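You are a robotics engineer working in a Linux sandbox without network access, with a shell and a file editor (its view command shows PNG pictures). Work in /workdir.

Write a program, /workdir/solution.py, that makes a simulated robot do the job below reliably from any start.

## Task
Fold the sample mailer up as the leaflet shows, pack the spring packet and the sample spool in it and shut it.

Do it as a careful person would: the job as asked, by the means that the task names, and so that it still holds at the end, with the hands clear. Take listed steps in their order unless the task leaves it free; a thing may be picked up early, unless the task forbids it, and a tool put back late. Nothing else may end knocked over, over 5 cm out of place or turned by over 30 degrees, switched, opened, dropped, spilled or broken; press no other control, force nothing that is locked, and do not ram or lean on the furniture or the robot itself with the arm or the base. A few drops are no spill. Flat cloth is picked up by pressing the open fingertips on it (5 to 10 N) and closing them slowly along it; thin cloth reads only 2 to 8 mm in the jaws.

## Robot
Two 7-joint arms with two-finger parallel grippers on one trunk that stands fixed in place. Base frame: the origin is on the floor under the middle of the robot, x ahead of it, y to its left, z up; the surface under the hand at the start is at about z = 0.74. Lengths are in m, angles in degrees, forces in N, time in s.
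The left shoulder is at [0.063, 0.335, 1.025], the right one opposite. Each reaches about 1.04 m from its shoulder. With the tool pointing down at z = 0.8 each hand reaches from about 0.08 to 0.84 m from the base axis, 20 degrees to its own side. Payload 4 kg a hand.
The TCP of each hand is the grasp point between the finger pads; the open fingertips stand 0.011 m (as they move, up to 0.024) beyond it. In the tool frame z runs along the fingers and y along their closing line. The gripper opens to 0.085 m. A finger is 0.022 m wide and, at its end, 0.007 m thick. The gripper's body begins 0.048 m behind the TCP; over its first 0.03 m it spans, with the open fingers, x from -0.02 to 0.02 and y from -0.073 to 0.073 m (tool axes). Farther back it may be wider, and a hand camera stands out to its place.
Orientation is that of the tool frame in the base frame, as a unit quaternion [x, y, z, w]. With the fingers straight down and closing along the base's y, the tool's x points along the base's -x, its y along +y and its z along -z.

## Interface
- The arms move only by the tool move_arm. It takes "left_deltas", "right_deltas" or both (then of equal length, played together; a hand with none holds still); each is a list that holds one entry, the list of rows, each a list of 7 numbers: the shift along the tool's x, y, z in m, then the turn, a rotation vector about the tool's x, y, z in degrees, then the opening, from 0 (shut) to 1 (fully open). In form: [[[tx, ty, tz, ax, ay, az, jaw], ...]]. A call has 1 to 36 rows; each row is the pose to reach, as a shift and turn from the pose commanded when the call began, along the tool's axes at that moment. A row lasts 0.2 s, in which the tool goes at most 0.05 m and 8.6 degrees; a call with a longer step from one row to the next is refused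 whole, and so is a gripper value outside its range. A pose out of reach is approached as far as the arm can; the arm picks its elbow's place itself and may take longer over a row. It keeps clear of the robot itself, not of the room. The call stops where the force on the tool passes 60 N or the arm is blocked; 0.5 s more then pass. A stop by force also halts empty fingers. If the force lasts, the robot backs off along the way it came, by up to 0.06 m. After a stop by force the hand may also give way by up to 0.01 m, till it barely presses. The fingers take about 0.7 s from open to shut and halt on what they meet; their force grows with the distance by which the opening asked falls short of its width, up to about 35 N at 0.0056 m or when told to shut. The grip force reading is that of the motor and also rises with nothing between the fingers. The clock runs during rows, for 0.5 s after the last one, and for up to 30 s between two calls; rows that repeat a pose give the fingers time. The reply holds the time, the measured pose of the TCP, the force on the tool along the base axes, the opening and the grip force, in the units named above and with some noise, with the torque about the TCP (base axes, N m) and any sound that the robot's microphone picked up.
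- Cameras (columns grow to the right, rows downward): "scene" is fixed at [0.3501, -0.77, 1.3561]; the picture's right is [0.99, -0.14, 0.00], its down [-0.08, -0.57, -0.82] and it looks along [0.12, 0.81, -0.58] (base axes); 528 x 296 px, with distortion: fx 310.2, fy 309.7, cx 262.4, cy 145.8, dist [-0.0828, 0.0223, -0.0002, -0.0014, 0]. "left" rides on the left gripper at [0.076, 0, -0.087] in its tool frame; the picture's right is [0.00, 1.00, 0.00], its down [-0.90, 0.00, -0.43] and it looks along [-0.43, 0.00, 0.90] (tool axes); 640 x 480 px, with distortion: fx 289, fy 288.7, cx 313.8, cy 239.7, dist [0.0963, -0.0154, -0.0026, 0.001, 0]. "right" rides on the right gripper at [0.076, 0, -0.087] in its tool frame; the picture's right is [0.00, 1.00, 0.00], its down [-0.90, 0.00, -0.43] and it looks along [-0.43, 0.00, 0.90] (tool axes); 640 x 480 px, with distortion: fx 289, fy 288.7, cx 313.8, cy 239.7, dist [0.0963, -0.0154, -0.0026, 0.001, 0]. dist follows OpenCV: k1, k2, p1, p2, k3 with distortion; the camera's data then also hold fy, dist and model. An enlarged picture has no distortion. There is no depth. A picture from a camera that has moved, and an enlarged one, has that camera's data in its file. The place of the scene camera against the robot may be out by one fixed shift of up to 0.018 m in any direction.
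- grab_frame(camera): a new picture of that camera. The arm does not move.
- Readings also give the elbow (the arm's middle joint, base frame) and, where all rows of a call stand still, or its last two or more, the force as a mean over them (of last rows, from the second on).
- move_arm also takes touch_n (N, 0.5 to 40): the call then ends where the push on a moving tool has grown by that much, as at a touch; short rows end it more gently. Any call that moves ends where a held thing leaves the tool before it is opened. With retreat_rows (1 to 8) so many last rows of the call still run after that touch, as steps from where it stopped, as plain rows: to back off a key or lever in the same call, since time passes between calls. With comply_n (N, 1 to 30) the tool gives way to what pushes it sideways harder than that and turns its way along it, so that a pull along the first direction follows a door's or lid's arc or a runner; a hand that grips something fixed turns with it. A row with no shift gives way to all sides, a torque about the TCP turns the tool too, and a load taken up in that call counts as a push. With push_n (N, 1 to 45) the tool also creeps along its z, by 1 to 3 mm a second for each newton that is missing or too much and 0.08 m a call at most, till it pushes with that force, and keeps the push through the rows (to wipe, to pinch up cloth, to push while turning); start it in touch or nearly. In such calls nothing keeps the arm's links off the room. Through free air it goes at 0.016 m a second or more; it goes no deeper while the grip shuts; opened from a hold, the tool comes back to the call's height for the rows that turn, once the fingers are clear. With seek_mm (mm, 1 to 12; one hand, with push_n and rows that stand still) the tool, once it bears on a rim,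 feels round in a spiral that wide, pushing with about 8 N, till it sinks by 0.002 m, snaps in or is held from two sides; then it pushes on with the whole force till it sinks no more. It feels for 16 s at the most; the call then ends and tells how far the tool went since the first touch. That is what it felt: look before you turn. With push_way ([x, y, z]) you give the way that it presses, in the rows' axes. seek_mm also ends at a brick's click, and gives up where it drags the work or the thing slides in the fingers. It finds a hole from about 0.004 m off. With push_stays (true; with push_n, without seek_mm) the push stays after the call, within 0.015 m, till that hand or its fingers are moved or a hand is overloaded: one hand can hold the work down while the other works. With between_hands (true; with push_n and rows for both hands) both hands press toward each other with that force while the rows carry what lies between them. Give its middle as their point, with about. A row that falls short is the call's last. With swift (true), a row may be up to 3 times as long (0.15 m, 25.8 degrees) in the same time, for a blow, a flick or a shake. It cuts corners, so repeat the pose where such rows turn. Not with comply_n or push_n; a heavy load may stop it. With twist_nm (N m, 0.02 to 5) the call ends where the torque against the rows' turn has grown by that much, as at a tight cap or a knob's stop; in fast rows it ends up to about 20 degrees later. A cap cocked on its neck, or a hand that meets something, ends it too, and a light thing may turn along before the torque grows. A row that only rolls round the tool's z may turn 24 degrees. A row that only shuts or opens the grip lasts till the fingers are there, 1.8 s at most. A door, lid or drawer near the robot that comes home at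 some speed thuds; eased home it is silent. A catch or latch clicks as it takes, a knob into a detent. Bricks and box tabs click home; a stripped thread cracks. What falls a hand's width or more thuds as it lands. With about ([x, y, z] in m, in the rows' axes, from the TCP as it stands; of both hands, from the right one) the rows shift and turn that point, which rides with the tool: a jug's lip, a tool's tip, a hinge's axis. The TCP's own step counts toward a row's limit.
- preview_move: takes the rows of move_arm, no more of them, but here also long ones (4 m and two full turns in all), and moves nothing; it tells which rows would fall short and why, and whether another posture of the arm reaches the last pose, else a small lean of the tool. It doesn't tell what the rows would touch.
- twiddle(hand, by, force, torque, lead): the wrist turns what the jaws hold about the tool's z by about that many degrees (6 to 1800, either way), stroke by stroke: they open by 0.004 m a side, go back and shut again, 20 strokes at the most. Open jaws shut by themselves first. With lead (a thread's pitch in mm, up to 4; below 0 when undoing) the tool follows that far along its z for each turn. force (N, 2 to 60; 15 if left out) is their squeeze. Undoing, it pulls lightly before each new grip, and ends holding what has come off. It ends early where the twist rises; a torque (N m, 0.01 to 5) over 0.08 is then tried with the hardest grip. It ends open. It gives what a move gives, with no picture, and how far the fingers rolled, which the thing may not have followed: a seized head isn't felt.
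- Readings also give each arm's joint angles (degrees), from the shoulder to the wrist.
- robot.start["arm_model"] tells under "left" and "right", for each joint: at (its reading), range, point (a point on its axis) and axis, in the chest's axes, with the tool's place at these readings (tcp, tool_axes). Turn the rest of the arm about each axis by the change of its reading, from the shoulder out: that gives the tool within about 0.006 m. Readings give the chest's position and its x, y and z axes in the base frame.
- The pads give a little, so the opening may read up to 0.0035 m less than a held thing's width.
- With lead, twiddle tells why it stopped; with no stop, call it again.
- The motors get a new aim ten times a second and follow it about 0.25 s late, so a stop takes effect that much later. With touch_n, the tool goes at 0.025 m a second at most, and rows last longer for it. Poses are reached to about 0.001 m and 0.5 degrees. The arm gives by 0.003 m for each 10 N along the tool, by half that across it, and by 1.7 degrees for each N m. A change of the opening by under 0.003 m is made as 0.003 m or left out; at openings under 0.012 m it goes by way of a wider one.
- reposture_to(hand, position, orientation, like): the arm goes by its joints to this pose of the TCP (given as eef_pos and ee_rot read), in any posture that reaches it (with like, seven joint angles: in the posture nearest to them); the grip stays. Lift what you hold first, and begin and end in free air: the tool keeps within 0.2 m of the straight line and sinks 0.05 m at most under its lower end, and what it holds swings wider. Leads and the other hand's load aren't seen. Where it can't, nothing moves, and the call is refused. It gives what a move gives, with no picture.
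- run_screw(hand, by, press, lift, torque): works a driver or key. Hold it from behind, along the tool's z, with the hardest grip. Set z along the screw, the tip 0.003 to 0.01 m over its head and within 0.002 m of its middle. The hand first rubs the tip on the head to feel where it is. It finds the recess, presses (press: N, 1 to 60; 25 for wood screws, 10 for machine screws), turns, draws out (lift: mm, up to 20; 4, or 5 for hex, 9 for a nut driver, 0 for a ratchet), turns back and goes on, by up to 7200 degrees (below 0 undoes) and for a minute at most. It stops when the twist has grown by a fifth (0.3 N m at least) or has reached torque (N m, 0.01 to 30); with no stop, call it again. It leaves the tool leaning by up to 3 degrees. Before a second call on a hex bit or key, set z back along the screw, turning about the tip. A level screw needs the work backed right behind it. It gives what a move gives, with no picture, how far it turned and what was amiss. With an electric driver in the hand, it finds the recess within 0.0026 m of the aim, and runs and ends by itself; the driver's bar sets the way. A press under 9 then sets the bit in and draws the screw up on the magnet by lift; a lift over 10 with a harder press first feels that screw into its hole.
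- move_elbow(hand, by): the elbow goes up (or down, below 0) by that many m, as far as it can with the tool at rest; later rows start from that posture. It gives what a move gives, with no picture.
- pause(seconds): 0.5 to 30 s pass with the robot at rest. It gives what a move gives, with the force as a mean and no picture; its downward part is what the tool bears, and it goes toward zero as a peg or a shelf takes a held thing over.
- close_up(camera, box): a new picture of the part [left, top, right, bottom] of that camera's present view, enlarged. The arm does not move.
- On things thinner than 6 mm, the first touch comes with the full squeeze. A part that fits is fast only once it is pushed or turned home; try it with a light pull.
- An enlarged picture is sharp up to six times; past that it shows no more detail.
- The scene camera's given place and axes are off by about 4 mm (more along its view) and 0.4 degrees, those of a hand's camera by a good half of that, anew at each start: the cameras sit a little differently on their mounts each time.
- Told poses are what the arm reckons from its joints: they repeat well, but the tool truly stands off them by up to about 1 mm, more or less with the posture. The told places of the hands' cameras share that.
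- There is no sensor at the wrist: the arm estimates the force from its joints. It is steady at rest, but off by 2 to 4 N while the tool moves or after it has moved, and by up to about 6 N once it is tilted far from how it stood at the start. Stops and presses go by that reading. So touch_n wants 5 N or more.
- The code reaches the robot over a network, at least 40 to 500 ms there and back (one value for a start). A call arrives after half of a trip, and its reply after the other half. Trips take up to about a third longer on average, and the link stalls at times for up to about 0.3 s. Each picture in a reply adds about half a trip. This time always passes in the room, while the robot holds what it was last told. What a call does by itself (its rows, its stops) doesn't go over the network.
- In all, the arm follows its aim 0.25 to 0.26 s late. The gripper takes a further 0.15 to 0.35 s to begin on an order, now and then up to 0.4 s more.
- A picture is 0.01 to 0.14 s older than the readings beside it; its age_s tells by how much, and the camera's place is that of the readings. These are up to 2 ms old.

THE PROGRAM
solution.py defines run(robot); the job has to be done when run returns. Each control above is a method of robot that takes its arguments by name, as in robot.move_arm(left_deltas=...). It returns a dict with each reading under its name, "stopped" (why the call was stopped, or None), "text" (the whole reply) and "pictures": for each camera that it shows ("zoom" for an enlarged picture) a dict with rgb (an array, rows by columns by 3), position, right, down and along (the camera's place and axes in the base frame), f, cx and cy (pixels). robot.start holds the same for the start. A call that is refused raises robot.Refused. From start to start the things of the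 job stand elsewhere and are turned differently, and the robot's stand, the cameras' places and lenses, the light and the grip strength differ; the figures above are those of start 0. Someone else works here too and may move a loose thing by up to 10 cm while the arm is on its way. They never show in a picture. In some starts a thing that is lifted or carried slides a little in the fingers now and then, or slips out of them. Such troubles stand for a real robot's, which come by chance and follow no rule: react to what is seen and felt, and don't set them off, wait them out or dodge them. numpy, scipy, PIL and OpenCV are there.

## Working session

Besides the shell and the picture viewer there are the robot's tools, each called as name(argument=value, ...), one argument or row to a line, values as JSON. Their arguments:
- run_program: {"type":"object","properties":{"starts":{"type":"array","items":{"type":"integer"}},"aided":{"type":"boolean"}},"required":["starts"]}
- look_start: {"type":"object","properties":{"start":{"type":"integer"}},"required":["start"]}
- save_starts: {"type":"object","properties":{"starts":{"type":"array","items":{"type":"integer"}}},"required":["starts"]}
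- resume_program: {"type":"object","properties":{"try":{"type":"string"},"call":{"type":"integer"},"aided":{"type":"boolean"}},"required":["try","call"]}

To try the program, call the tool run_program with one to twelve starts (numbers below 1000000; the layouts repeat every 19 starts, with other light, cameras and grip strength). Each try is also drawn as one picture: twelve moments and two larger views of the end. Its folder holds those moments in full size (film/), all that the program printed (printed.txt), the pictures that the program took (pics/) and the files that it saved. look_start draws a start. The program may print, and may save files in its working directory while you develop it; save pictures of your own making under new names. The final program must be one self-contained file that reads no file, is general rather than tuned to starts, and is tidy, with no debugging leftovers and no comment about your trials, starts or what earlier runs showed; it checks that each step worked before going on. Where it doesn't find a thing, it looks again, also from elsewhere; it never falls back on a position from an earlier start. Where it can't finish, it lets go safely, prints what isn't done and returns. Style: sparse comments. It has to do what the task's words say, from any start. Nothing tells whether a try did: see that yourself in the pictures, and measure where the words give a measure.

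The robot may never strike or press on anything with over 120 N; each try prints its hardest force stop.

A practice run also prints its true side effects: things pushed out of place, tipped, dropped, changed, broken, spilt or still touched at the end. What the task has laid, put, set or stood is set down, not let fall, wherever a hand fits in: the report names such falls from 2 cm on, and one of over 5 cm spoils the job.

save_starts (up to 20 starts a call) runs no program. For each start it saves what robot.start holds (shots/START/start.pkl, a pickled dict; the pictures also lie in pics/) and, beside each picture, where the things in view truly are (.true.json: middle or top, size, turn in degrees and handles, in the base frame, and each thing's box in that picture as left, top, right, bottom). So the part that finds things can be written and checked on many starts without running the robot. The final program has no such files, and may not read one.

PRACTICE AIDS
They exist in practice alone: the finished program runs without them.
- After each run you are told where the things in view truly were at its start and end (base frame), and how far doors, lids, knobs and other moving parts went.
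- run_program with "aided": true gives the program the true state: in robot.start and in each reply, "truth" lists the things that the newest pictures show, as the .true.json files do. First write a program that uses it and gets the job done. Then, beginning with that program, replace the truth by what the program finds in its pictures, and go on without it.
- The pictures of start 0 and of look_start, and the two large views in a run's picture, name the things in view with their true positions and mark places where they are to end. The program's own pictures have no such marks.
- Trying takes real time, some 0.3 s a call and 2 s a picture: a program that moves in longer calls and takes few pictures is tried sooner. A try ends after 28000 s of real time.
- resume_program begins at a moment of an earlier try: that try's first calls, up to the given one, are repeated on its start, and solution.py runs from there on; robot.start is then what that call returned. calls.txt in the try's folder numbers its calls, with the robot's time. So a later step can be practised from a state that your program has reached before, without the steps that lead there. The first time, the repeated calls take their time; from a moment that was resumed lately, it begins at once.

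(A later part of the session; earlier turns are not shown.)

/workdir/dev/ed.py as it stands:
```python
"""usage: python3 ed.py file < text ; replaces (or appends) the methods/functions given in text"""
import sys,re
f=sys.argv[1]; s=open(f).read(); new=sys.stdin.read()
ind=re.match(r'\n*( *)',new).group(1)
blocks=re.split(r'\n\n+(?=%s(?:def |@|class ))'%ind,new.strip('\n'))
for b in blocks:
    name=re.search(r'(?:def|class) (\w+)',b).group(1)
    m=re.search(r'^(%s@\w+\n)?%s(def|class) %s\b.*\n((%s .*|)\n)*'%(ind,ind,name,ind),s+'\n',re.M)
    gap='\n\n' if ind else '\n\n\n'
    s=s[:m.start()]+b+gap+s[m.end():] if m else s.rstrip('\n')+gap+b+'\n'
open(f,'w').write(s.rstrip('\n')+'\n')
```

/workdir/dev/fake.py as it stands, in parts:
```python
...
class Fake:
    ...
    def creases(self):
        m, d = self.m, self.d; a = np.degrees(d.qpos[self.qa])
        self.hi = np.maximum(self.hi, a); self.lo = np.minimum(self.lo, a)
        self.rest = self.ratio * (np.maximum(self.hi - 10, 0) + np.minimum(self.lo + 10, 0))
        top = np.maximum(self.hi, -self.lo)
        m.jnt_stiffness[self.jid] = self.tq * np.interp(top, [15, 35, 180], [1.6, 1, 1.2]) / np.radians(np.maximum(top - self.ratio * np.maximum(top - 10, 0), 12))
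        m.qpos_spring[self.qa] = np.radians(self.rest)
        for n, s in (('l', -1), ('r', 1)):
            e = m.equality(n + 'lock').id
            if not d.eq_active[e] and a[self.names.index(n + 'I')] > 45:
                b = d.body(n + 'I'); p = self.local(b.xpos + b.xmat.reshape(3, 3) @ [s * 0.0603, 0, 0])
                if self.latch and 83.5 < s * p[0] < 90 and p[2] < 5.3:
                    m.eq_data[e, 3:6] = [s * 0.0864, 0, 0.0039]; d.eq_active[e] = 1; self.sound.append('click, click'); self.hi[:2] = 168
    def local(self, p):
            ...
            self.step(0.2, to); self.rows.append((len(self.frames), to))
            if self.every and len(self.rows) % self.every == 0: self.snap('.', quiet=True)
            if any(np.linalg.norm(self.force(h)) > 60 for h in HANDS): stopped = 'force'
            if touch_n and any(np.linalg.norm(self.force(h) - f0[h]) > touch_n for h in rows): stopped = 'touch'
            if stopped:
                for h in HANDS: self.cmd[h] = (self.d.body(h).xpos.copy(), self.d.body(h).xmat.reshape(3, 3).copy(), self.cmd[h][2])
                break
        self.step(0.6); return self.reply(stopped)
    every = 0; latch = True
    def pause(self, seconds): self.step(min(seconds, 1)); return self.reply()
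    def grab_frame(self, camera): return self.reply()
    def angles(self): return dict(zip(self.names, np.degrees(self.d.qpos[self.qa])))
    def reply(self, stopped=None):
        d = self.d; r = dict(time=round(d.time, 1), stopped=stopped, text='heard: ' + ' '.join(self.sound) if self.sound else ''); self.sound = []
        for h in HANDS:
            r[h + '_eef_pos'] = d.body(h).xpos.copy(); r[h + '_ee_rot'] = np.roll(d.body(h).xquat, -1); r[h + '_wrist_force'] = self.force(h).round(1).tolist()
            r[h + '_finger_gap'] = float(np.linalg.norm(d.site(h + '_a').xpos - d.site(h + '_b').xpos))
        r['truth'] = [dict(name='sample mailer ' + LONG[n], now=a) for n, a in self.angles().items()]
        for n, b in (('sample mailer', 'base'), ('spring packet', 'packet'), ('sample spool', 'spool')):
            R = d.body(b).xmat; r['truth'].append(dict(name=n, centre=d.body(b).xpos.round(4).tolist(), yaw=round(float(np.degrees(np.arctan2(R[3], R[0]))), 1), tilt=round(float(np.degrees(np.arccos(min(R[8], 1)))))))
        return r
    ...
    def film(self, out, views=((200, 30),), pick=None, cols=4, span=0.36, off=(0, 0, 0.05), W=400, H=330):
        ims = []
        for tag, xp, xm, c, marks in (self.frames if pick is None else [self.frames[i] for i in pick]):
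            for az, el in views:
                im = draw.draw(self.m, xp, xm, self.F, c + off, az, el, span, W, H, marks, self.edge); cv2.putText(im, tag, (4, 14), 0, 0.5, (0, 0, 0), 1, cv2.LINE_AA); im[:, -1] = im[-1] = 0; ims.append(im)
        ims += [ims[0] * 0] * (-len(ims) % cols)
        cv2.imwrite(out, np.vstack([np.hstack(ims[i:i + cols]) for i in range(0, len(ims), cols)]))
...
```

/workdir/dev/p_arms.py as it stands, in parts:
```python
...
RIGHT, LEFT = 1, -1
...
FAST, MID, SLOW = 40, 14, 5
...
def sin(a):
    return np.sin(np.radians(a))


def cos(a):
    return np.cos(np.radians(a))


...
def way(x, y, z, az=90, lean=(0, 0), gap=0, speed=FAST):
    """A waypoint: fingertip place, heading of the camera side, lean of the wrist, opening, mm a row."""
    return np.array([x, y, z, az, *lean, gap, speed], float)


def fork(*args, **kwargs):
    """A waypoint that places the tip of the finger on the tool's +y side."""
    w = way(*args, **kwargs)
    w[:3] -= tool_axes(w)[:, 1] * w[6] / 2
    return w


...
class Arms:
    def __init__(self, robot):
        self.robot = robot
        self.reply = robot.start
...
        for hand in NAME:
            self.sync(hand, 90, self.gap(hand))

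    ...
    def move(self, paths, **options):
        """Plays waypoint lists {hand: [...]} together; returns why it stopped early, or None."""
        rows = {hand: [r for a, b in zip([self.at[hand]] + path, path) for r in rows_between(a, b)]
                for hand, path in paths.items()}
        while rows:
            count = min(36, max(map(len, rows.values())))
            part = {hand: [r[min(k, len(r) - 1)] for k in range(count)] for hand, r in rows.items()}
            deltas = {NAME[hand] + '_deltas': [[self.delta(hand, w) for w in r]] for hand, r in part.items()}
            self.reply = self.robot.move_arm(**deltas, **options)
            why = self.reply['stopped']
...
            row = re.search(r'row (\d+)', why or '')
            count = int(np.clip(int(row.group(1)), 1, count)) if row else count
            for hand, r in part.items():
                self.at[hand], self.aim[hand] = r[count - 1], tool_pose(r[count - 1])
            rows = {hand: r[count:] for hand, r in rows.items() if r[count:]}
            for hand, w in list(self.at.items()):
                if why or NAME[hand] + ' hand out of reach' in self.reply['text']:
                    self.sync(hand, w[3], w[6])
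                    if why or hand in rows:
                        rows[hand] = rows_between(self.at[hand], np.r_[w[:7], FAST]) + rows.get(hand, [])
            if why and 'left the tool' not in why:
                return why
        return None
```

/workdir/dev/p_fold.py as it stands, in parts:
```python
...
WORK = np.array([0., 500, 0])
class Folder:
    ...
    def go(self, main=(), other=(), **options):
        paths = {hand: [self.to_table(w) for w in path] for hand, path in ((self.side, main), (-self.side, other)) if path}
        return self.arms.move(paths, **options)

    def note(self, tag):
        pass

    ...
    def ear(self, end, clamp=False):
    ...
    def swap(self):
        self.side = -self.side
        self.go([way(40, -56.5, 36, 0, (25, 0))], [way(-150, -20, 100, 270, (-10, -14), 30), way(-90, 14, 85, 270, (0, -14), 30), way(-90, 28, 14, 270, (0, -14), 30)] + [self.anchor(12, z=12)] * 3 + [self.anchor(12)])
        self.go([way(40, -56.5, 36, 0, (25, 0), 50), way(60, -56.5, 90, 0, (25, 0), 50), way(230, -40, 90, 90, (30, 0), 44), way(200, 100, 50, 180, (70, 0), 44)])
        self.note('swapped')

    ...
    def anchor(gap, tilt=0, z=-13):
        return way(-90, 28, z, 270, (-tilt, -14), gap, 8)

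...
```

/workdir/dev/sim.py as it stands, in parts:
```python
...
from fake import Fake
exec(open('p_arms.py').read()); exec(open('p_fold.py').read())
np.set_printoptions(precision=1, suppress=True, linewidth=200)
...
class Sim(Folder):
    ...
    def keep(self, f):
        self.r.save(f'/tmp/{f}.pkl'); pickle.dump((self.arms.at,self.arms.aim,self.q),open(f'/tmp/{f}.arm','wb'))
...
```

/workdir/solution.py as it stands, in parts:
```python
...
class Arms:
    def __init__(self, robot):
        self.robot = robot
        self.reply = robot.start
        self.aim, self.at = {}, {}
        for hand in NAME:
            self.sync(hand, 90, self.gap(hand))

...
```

```bash
cd /workdir/dev
python3 - <<'EOF'
s=open('fake.py').read()
s=s.replace("p[2] < 4.5:","p[2] < 5.3:").replace("latch = False","latch = True").replace("[s * 0.0864, 0, 0.0027]; d.eq_active[e] = 1; self.sound.append('click')","[s * 0.0864, 0, 0.0039]; d.eq_active[e] = 1; self.sound.append('click, click'); self.hi[:2] = 168")
s=s.replace("'sound: '","'heard: '")
open('fake.py','w').write(s)
s=open('p_arms.py').read()
s=s.replace("        self.aim, self.at = {}, {}\n","        self.aim, self.at, self.clicks = {}, {}, 0\n")
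s=s.replace("            why = self.reply['stopped']\n","            why = self.reply['stopped']\n            self.clicks += ' '.join(re.findall('heard:.*', self.reply['text'])).count('click')\n")
open('p_arms.py','w').write(s)
EOF
python3 ed.py p_fold.py <<'EOF'
    def raise_side(self, hold):
        def at(x, z, lean, speed=MID):
            return way(x, 0, z, 270, (lean, 0), 0, speed)
        self.go([at(255, 60, 55, FAST), at(245, 11, 55, FAST)], [hold(9)])
        self.go([at(213, 9, 55)])
        self.note('under')
        self.go(other=[hold(0)])
        self.go([at(95 + 112 * cos(a) + 7 * sin(a), 112 * sin(a) - 6 * cos(a), 50) for a in (20, 40, 60, 80, 92)] + [at(150, 95, 45), at(195, 65, 40)])
        self.note('rest')

    def roll(self):
        def over(x, y, z, speed=8, gap=71):
            return fork(x, y, z, 168, (15, -32), gap, speed)
        self.go([fork(205, -20, 70, 225, (30, -10), 85), fork(160, -25, 92, 190, (22, -20), 85, MID), over(112, -25, 96, MID, 85), over(108, -2, 94, 4), over(83, 0, 91)])
        self.note('break')
        self.go([over(66, 1, 79, 4), over(62, 2, 68, 4), over(62, 2, 60, 4)])
        self.note('flat')
        self.go([fork(62, 0, 57, 205, (25, -22), 85, 10), fork(62, -4, 54, 250, (28, -12), 80, 10), fork(62, -6, 52, 270, (25, -5), 42, 10),
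                 fork(62, -8, 40, 270, (10, -5), 35, 4), fork(68, -8, 25, 270, (0, -5), 27, 4), fork(62, -8, 10, 270, (0, -5), 33, 4)])
        self.note('down')
        self.seat()

    def seat(self):
        def at(z, lean, gap):
            return way(min(90, 94.5 - gap / 2) - lean / 4, -8, z, 270, (lean, -5), gap, 2)
        self.arms.clicks = 0
        self.go([at(10, 0, 22)] * 2 + [at(10, 0, 11)] * 3)
        self.note('shut')
        for _ in range(3):
            self.go([at(12, 7, 15)] * 2 + [at(12, 7, 0)] * 3 + [at(9, -3, 0)])
            self.note('rocked')
            if self.arms.clicks >= 2:
                return

    def second_side(self):
        def hold(tilt):
            return way(-90 - tilt / 5, -8, 8, 270, (-tilt, -5), 0, 8)
        self.side = -self.side
        self.go([way(90, 28, 4, 270, (0, -14), 0, 8)] + [way(90, 28, 10, 270, (0, -14), 24)] * 3 + [way(90, 10, 90, 270, (0, -14), 24), way(190, 0, 90, 270, (30, 0))], [hold(0)])
        self.note('free')
        self.raise_side(hold)
        self.roll()

    @staticmethod
    def on_front(x, z, gap, speed=FAST):
        return way(x + np.sign(x) * (z - 40) * 0.4, -59, z, 90 - 90 * np.sign(x), (25 * np.sign(x), -3), gap, speed)

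    def wing(self):
        def at(x, y, gap, speed=FAST):
            return way(x, y, 122, 180, (80, 0), gap, speed)
        self.go([at(190, 60, 44), at(175, 108, 44), at(122, 108, 44), at(122, 88, 44, 6), at(108, 63, 44, 6)])
        self.note('wing')
        self.go([at(58, 62, 44, 8)] + [at(54, 62, 5)] * 4)
        self.note('wing c')
        self.go([at(58, 62, 44)] * 2 + [at(110, 63, 44, MID), at(170, 50, 44)])
        self.note('wing done')

    def wings(self):
        self.go([way(90, -8, 10, 270, (0, -5), 26)] * 3 + [way(90, -15, 95, 270, (0, -5), 26), way(190, -15, 120, 225, (40, 0), 44)])
        self.wing()
        self.go([way(170, -50, 110, 90, (40, 0), 44), self.on_front(50, 95, 44), self.on_front(50, 40, 44)] + [self.on_front(50, 40, 0)] * 3)
        self.side = -self.side
        self.go([way(90, -8, 10, 270, (0, -5), 26)] * 3 + [way(90, -15, 95, 270, (0, -5), 26), way(190, -15, 120, 225, (40, 0), 44)])
        self.wing()

    def shut(self):
        def on_lid(e, u, off):
            return 59 - u * cos(e) + off * sin(e), 64.4 + u * sin(e) + off * cos(e)

        def push(e, off=12, speed=10):
            return way(35, *on_lid(e, 85, off), 180, (65, 0), 0, speed)

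        def rod(e, k, speed=10):
            return way(-35, *on_lid(e, 109.7 + 28 * cos(k) + 11 * sin(k), -28 * sin(k) + 11 * cos(k)), 0, (-75, 0), 0, speed)
        self.go([way(170, 95, 150, 180, (65, 0)), push(105, speed=FAST)] + [push(e) for e in (90, 75, 60, 45)])
        self.note('half')
        self.go(other=[self.on_front(-50, 40, 30)] * 3 + [self.on_front(-50, 80, 30), way(-130, -90, 100, 0, (-50, 0)), way(-110, -115, 150, 0, (-75, 0)), way(-35, -100, 175, 0, (-75, 0))])
        self.note('ready')
        self.go([push(38)], [rod(38, k) for k in (20, 50, 80, 100, 115)])
        self.note('tuck')
        self.go([push(20, speed=5)], [rod(20, 113, 6)])
        self.note('in')
        self.go(other=[way(-35, -90, 95, 0, (-75, 0)), way(-170, -90, 120, 0, (-60, 0))])
        self.go([push(10, 8, 5), push(0, -8, 5)])
        self.note('pressed')
        self.go([push(0, 60), way(170, -20, 150, 180, (60, 0))])
        self.note('end')
EOF
cat > t4.py <<'EOF'
exec(open('sim.py').read())
S=Sim('ears',mu_card=0.6,mu_pad=0.9); S.place=WORK.copy(); S.quiet=True
S.swap(); S.ear(-1); S.ear(1,True); S.raise_side(lambda t:S.anchor(0,t)); S.roll(); S.quiet=False; S.note('one'); S.keep('one'); S.second_side(); S.keep('two')
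EOF
python3 t4.py | cut -c1-250
cat > t5.py <<'EOF'
exec(open('sim.py').read())
S=Sim('two',mu_card=0.6,mu_pad=0.9); S.side=RIGHT; S.wings(); S.keep('wings'); S.shut()
S.r.film('/tmp/f.png',views=((140,20),),span=0.45,off=(0,0.0,0.09),cols=4,W=400,H=280,pick=[0,1,5,6,7,8,9,11])
EOF
python3 t5.py | sed -E 's/ [lr](fe|be|O|T|I)=[0-9]+//g; s/ [a-zA-Z]+\/[lr](fe|be|I):[0-9]+//g' | cut -c1-250
```

```text
one t=71 F=81 B=85 lfe=90 rfe=85 lbe=90 rbe=90 lO=91 lT=76 lI=105 K=44 off [-0.6  0.8 -0.4] tilt 0 peak 33 hands 999 arms -23  {'left': (0, [-11, 61, -75, 139, 119, 68, -61])}
      now base/lI:10 base/R.a_pad:18 base/R.b_pad:3 lO/lfe:1 lT/lfe:10 lI/lfe:9 lO/lbe:9 lI/lbe:18 rbe/R.a_pad:36 rbe/R.b_pad:36 lO/L.a_pad:34 lI/L.b_pad:33 rO/R.b_pad:10 | was F/L.a_pad:35 F/L.b_pad:34 rO/R.b_pad:39 L.b_finger/lfe:3 L.b_pad/lfe:5 lb
free t=74 F=80 B=82 lfe=90 rfe=77 lbe=90 rbe=79 lO=91 lT=37 lI=136 K=44 off [ 1.4  2.3 18.2] tilt 0 peak 67 hands 50 arms -89  
      now base/R.a_pad:30 lO/lfe:33 lT/lfe:6 lI/lfe:41 lO/lbe:33 lI/lbe:33 rbe/R.a_pad:46 rbe/R.b_link:93 lO/L.a_link:82 lT/L.a_link:25 lI/L.b_link:94 lI/L.b_pad:12 rO/R.a_pad:10 | was base/R.a_pad:67 rbe/R.b_pad:40 lO/L.a_pad:41 lI/L.b_pad:40 lT/L.b
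under t=77 F=80 B=79 lfe=89 rfe=85 lbe=89 rbe=84 lO=89 lT=67 lI=115 rO=-18 rT=6 rI=8 K=44 off [  2.7 -18.1  -5.7] tilt 5 peak 73 hands 107 arms -11  
      now lO/lfe:8 lI/lfe:21 lO/lbe:7 lI/lbe:19 lO/L.a_pad:29 lI/L.b_pad:38 rI/R.a_pad:9 | was rbe/R.a_pad:94 rbe/R.b_pad:62 lO/L.a_link:33 lI/L.b_link:44 lI/L.b_pad:60 rO/R.a_pad:2 rO/R.b_pad:3 rW/R.box:2 rbe/R.a_link:28
rest t=83 F=80 B=80 lfe=89 rfe=85 lbe=89 rbe=84 lO=89 lT=72 lI=108 rO=-1 rT=1 K=44 off [33.7 -5.6  1.5] tilt 0 peak 16 hands 44 arms 131  
      now lO/lfe:1 lT/lfe:4 lI/lfe:14 lO/lbe:1 lT/lbe:4 lI/lbe:16 lO/L.a_pad:34 lI/L.b_pad:34 | was rT/R.a_pad:5 rO/R.a_pad:9
break t=89 F=81 B=81 lfe=89 rfe=85 lbe=89 rbe=84 lO=89 lT=74 lI=107 rO=-6 rT=1 K=44 off [27.4 -6.3  0. ] tilt 2 peak 13 hands -0 arms 5  {'right': (0, [71, 40, 38, 139, -162, 29, -163])}
      now lO/lfe:2 lT/lfe:2 lI/lfe:13 lO/lbe:2 lT/lbe:2 lI/lbe:15 lO/L.a_pad:34 lI/L.b_pad:34 L.vis/R.cam:13 | was 
flat t=92 F=81 B=81 lfe=89 rfe=85 lbe=89 rbe=84 lO=89 lT=75 lI=105 rO=-7 K=44 off [25.7 -7.7 -0.8] tilt 2 peak 38 hands -0 arms -26  
      now lO/lfe:2 lT/lfe:2 lI/lfe:13 lO/lbe:2 lT/lbe:3 lI/lbe:15 lO/L.a_pad:34 lI/L.b_pad:34 L.vis/R.cam:13 | was L.vis/R.cam:28
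down t=97 F=85 B=81 lfe=90 rfe=85 lbe=90 rbe=84 lO=90 lT=71 lI=110 rO=-9 K=44 off [17.2 33.5 27.7] tilt 6 peak 61 hands -0 arms -71  
      now F/R.a_link:31 F/R.a_pad:72 F/R.b_link:46 lO/lfe:1 lI/lfe:11 lO/lbe:1 lT/lbe:2 lI/lbe:9 lO/L.a_link:52 lI/L.b_link:46 lI/L.b_pad:20 L.b_coupler/R.a_coupler:31 | was lO/L.a_pad:42 lI/L.b_pad:40 L.vis/R.cam:12 L.cam/R.cam:6 R.b_pad/table:42 F/
shut t=103 F=84 B=80 lfe=89 rfe=85 lbe=89 rbe=84 lO=90 lT=54 lI=125 rO=-5 rT=2 rI=1 K=44 off [29.9 37.9 29.2] tilt 1 peak 31 hands -0 arms -69  
      now F/R.a_link:17 F/R.a_pad:52 F/R.b_link:34 lO/lfe:3 lI/lfe:14 lO/lbe:4 lI/lbe:13 lO/L.a_link:44 lI/L.b_link:58 lI/L.b_pad:5 L.b_coupler/R.a_coupler:13 | was F/R.a_link:37 lI/L.b_pad:18
rocked t=105 F=84 B=80 lfe=90 rfe=85 lbe=90 rbe=84 lO=90 lT=51 lI=128 rO=-5 rT=2 rI=1 K=44 off [30.2 36.4 30.1] tilt 1 peak 33 hands -0 arms -38  
      now F/R.a_link:27 F/R.a_pad:55 F/R.b_link:34 lO/lfe:4 lI/lfe:19 lO/lbe:5 lI/lbe:19 lO/L.a_link:41 lI/L.b_link:63 lI/L.b_pad:6 L.b_coupler/R.a_coupler:22 | was F/R.a_link:55
rocked t=108 F=85 B=80 lfe=90 rfe=85 lbe=90 rbe=84 lO=90 lT=49 lI=129 K=44 off [30.6 33.9 28.8] tilt 0 peak 31 hands -0 arms -34  
      now F/R.a_link:35 F/R.a_pad:59 F/R.b_pad:47 lO/lfe:2 lI/lfe:12 lO/lbe:4 lT/lbe:1 lI/lbe:13 lO/L.a_link:38 lO/L.a_pad:2 lI/L.b_link:51 lI/L.b_pad:5 L.b_coupler/R.a_coupler:8 | was F/R.b_link:40
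rocked t=111 F=85 B=80 lfe=90 rfe=85 lbe=90 rbe=84 lO=90 lT=49 lI=129 K=44 off [30.6 33.6 28.9] tilt 0 peak 31 hands 0 arms -30  
      now F/R.a_link:47 F/R.a_pad:61 F/R.b_pad:51 lO/lfe:2 lI/lfe:9 lO/lbe:2 lT/lbe:1 lI/lbe:10 lO/L.a_link:36 lO/L.a_pad:3 lI/L.b_link:45 lI/L.b_pad:4 | was F/R.b_link:38
wing t=8 F=81 B=80 rW=-9 K=44 off [  3.  -38.3 -27. ] tilt 0 peak 71 hands -0 arms -48  {'right': (84, [-2, 91, 24, 16, -91, 117, -175])}
      now lO/L.a_pad:34 lI/L.b_pad:34 | was F/R.a_link:46 F/R.a_pad:115 F/R.b_pad:119 lO/L.a_link:70 lI/L.b_link:90 L.b_coupler/R.a_coupler:10 lT/L.a_link:6 F/R.b_link:32 L/R.a_pad:5 rW/R.a_link:3 rW/R.a_coupler:4 rW/R.a_pad:9
wing c t=11 F=81 B=81 rO=-1 rW=-9 K=44 off [  3.  -38.3 -27. ] tilt 0 peak 1 hands 999 arms 262  {'right': (59, [4, 84, 21, 37, -86, 115, -175])}
      now lO/L.a_pad:34 lI/L.b_pad:34 | was 
wing done t=13 F=81 B=81 rO=-1 rW=-9 K=44 off [  3.1 -38.3 -27.1] tilt 0 peak 1 hands 999 arms 264  {'right': (102, [-9, 96, 21, 4, -89, 117, -175])}
      now lO/L.a_pad:34 lI/L.b_pad:34 | was 
wing t=26 F=81 B=76 L=-41 rW=-62 K=44 off [-21.9 -47.6 -75.4] tilt 5 peak 62 hands 80 arms -22  {'right': (214, [36, 76, 87, 77, -84, 117, -175])}
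      now F/L.b_coupler:34 L/R.b_link:56 K/R.vis:29 rW/R.cam:12 lO/L.a_link:101 lT/L.a_link:55 lT/L.b_link:7 lI/L.b_link:132 lI/L.b_pad:16 | was lO/L.a_pad:41 lI/L.b_pad:37 rfe/R.a_pad:34 rW/R.b_coupler:2 L/R.b_coupler:6 rW/R.cam:23 L/R.b_finger:11 B
wing c t=28 F=77 B=75 L=-45 rW=-62 K=47 off [-15.7 -26.1 -83.2] tilt 9 peak 63 hands 146 arms 55  
      now F/L.b_coupler:51 L/R.b_link:61 K/R.vis:32 rW/R.cam:16 lO/L.a_pad:186 lT/L.a_pad:19 lT/L.b_link:17 lI/L.b_link:149 lI/L.b_pad:21 | was lO/L.a_link:47 lT/L.a_link:90
wing done t=29 F=76 B=75 L=-48 rW=-60 K=52 off [-11.7 -11.9 -87.5] tilt 11 peak 67 hands 999 arms 119  
      now F/L.b_coupler:54 L/R.b_link:57 K/R.vis:42 rW/R.cam:8 rbe/R.a_finger:4 lO/L.a_pad:180 lT/L.a_pad:22 lT/L.b_link:18 lI/L.b_link:147 lI/L.b_pad:23 | was 
half t=31 F=75 B=74 L=-50 rW=-34 K=57 off [-33.4  -0.7 -88.1] tilt 14 peak 66 hands 999 arms 139  
      now F/L.b_coupler:55 B/R.b_pad:53 K/R.vis:51 rW/R.cam:2 rbe/R.a_pad:10 lO/L.a_pad:195 lT/L.a_pad:33 lT/L.b_link:36 lI/L.b_link:155 lI/L.b_pad:26 | was L/R.b_link:25 rW/R.b_link:19 rbe/R.a_finger:3
ready t=32 F=74 B=73 L=-48 rW=-36 K=58 off [-42.7  -1.4 -90.8] tilt 14 peak 71 hands 999 arms 242  
      now F/L.b_coupler:46 B/R.b_pad:9 L/R.b_link:4 K/R.vis:38 rW/R.cam:2 rW/R.b_link:9 rbe/R.a_pad:59 lO/L.a_pad:177 lT/L.a_pad:26 lT/L.b_link:21 lI/L.b_link:146 lI/L.b_pad:26 | was B/R.b_pad:24
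tuck t=34 F=74 B=73 L=-63 rW=-31 K=26 off [ -36.6   -9.3 -111.1] tilt 23 peak 69 hands 999 arms 182  
      now F/L.b_coupler:38 B/R.a_pad:10 B/R.b_pad:1 L/R.a_pad:7 L/R.b_coupler:4 L/R.b_pad:7 K/R.cam:16 lO/L.a_pad:168 lT/L.a_pad:21 lI/L.b_link:75 lI/L.b_pad:37 | was K/R.vis:48 rbe/R.b_pad:8 lI/L.b_link:156 B/R.b_finger:3 L/R.b_finger:25 rbe/R.a_fin
in t=35 F=75 B=73 L=-67 rW=-31 K=41 off [ -54.6   -6.8 -127. ] tilt 27 peak 82 hands 999 arms 222  
      now L/R.b_coupler:3 K/R.b_coupler:7 lO/L.a_pad:77 lT/L.a_pad:6 lI/L.b_pad:80 | was K/R.cam:14 lO/L.a_pad:119 lI/L.b_link:13 L/R.b_coupler:11 lT/L.a_pad:16
pressed t=37 F=76 B=73 L=-68 rW=-31 K=41 off [ -55.7   -4.1 -137. ] tilt 31 peak 72 hands 999 arms 244  
      now L/R.b_coupler:5 K/R.b_coupler:4 lO/L.a_pad:88 lT/L.a_pad:4 lI/L.b_pad:86 | was L/R.b_coupler:12 K/R.b_coupler:12 lT/L.a_pad:17 F/L.b_coupler:33
end t=39 F=75 B=73 L=-66 rW=-28 K=43 off [ -43.8    3.7 -143.9] tilt 40 peak 71 hands 999 arms 243  {'left': (29, [-10, 46, -45, 123, 175, 23, 175])}
      now F/L.b_coupler:69 L/R.b_coupler:40 lO/L.a_pad:189 lT/L.a_pad:19 lI/L.b_link:10 lI/L.b_pad:108 | was K/R.b_coupler:1
```

View /tmp/f.png

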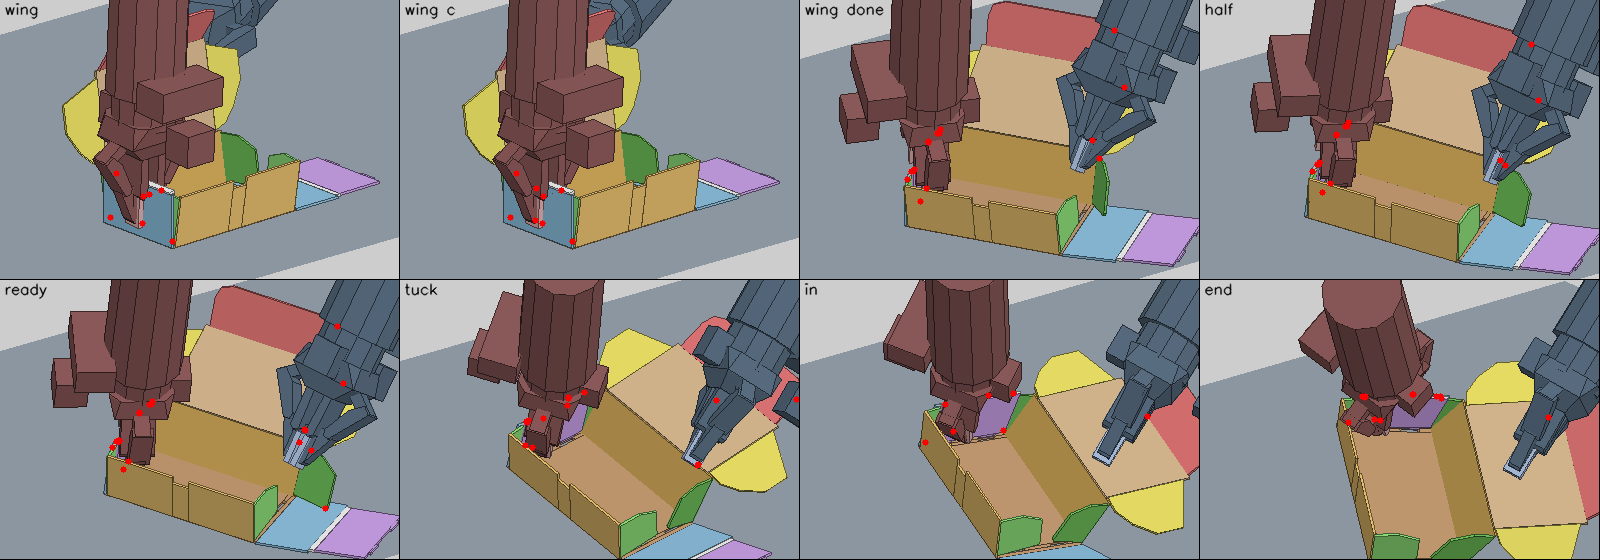

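```bash
cd /workdir; ls dev; cat dev/p_arms.py
```

```text
aid.py
base.py
draw.py
e1.py
e2.py
e3.py
e4.py
e5.py
e6.py
e7.py
ed.py
fake.py
kin.py
last.sh
lay.py
model.py
mont.py
p_arms.py
p_fold.py
p_fold_old.py
sim.py
t1.py
t2.py
t3.py
t4.py
t5.py
vis.py
import re

import cv2
import numpy as np
from scipy.optimize import least_squares
from scipy.spatial.transform import Rotation as Rot

# Table frame: mm, x to the robot's right, y ahead, z up from the table top.
TABLE_AXES = np.array([[0., 1, 0], [-1, 0, 0], [0, 0, 1]])
TABLE_ORIGIN = np.array([0, 0, 0.74])
RIGHT, LEFT = 1, -1
NAME = {RIGHT: 'right', LEFT: 'left'}
FAST, MID, SLOW = 40, 14, 5


class Failed(Exception):
    pass


def turn(vector):
    return Rot.from_rotvec(vector, degrees=True).as_matrix()


def sin(a):
    return np.sin(np.radians(a))


def cos(a):
    return np.cos(np.radians(a))


def wrap(a, period=360):
    return (a + period / 2) % period - period / 2


def tip_length(gap):
    return np.sqrt(57.5 ** 2 - (gap / 2 - 5.7) ** 2) - 34


def way(x, y, z, az=90, lean=(0, 0), gap=0, speed=FAST):
    """A waypoint: fingertip place, heading of the camera side, lean of the wrist, opening, mm a row."""
    return np.array([x, y, z, az, *lean, gap, speed], float)


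def fork(*args, **kwargs):
    """A waypoint that places the tip of the finger on the tool's +y side."""
    w = way(*args, **kwargs)
    w[:3] -= tool_axes(w)[:, 1] * w[6] / 2
    return w


def tool_axes(w):
    return turn([-w[5], w[4], 0]) @ turn([0, 0, w[3]]) @ np.diag([1., -1, -1])


def tool_pose(w):
    axes = tool_axes(w)
    return TABLE_ORIGIN + TABLE_AXES @ (w[:3] - axes[:, 2] * tip_length(w[6])) / 1000, TABLE_AXES @ axes


def rows_between(a, b):
    (p, r), (q, s) = tool_pose(a), tool_pose(a + (b - a) / 50)
    length = max(50000 * np.linalg.norm(q - p), np.linalg.norm(b[:3] - a[:3]))
    angle = 50 * np.degrees(Rot.from_matrix(r.T @ s).magnitude())
    n = int(np.ceil(max(1, length / b[7], angle / 7.5, abs(b[6] - a[6]) / 20)))
    return [a + (b - a) * k / n for k in range(1, n + 1)]


class Arms:
    def __init__(self, robot):
        self.robot = robot
        self.reply = robot.start
        self.aim, self.at, self.clicks = {}, {}, 0
        for hand in NAME:
            self.sync(hand, 90, self.gap(hand))

    def pose(self, hand):
        name = NAME[hand]
        return np.array(self.reply[name + '_eef_pos']), Rot.from_quat(self.reply[name + '_ee_rot']).as_matrix()

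    def gap(self, hand):
        return float(np.clip(1000 * self.reply[NAME[hand] + '_finger_gap'], 0, 85))

    def force(self, hand):
        return TABLE_AXES.T @ self.reply[NAME[hand] + '_wrist_force']

    def tip(self, hand, gap=None):
        p, axes = self.pose(hand)
        return TABLE_AXES.T @ (1000 * (p - TABLE_ORIGIN) + axes[:, 2] * tip_length(self.gap(hand) if gap is None else gap))

    def sync(self, hand, az, gap):
        self.aim[hand] = self.pose(hand)
        axes = TABLE_AXES.T @ self.aim[hand][1]
        back = -axes[:, 2]
        flat = np.hypot(*back[:2]) + 1e-9
        lean = back[:2] / flat * np.degrees(np.arctan2(flat, back[2]))
        side = turn([lean[1], -lean[0], 0]) @ axes[:, 0]
        az += wrap(np.degrees(np.arctan2(side[1], side[0])) - az)
        self.at[hand] = way(*self.tip(hand, gap), az, lean, gap)

    def delta(self, hand, w):
        (p, r), (q, s) = self.aim[hand], tool_pose(w)
        return [*map(float, r.T @ (q - p)), *map(float, Rot.from_matrix(r.T @ s).as_rotvec(degrees=True)),
                float(np.clip(w[6] / 85, 0, 1))]

    def move(self, paths, **options):
        """Plays waypoint lists {hand: [...]} together; returns why it stopped early, or None."""
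        rows = {hand: [r for a, b in zip([self.at[hand]] + path, path) for r in rows_between(a, b)]
                for hand, path in paths.items()}
        while rows:
            count = min(36, max(map(len, rows.values())))
            part = {hand: [r[min(k, len(r) - 1)] for k in range(count)] for hand, r in rows.items()}
            deltas = {NAME[hand] + '_deltas': [[self.delta(hand, w) for w in r]] for hand, r in part.items()}
            self.reply = self.robot.move_arm(**deltas, **options)
            why = self.reply['stopped']
            self.clicks += ' '.join(re.findall('heard:.*', self.reply['text'])).count('click')
            row = re.search(r'row (\d+)', why or '')
            count = int(np.clip(int(row.group(1)), 1, count)) if row else count
            for hand, r in part.items():
                self.at[hand], self.aim[hand] = r[count - 1], tool_pose(r[count - 1])
            rows = {hand: r[count:] for hand, r in rows.items() if r[count:]}
            for hand, w in list(self.at.items()):
                if why or NAME[hand] + ' hand out of reach' in self.reply['text']:
                    self.sync(hand, w[3], w[6])
                    if why or hand in rows:
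                        rows[hand] = rows_between(self.at[hand], np.r_[w[:7], FAST]) + rows.get(hand, [])
            if why and 'left the tool' not in why:
                return why
        return None
```

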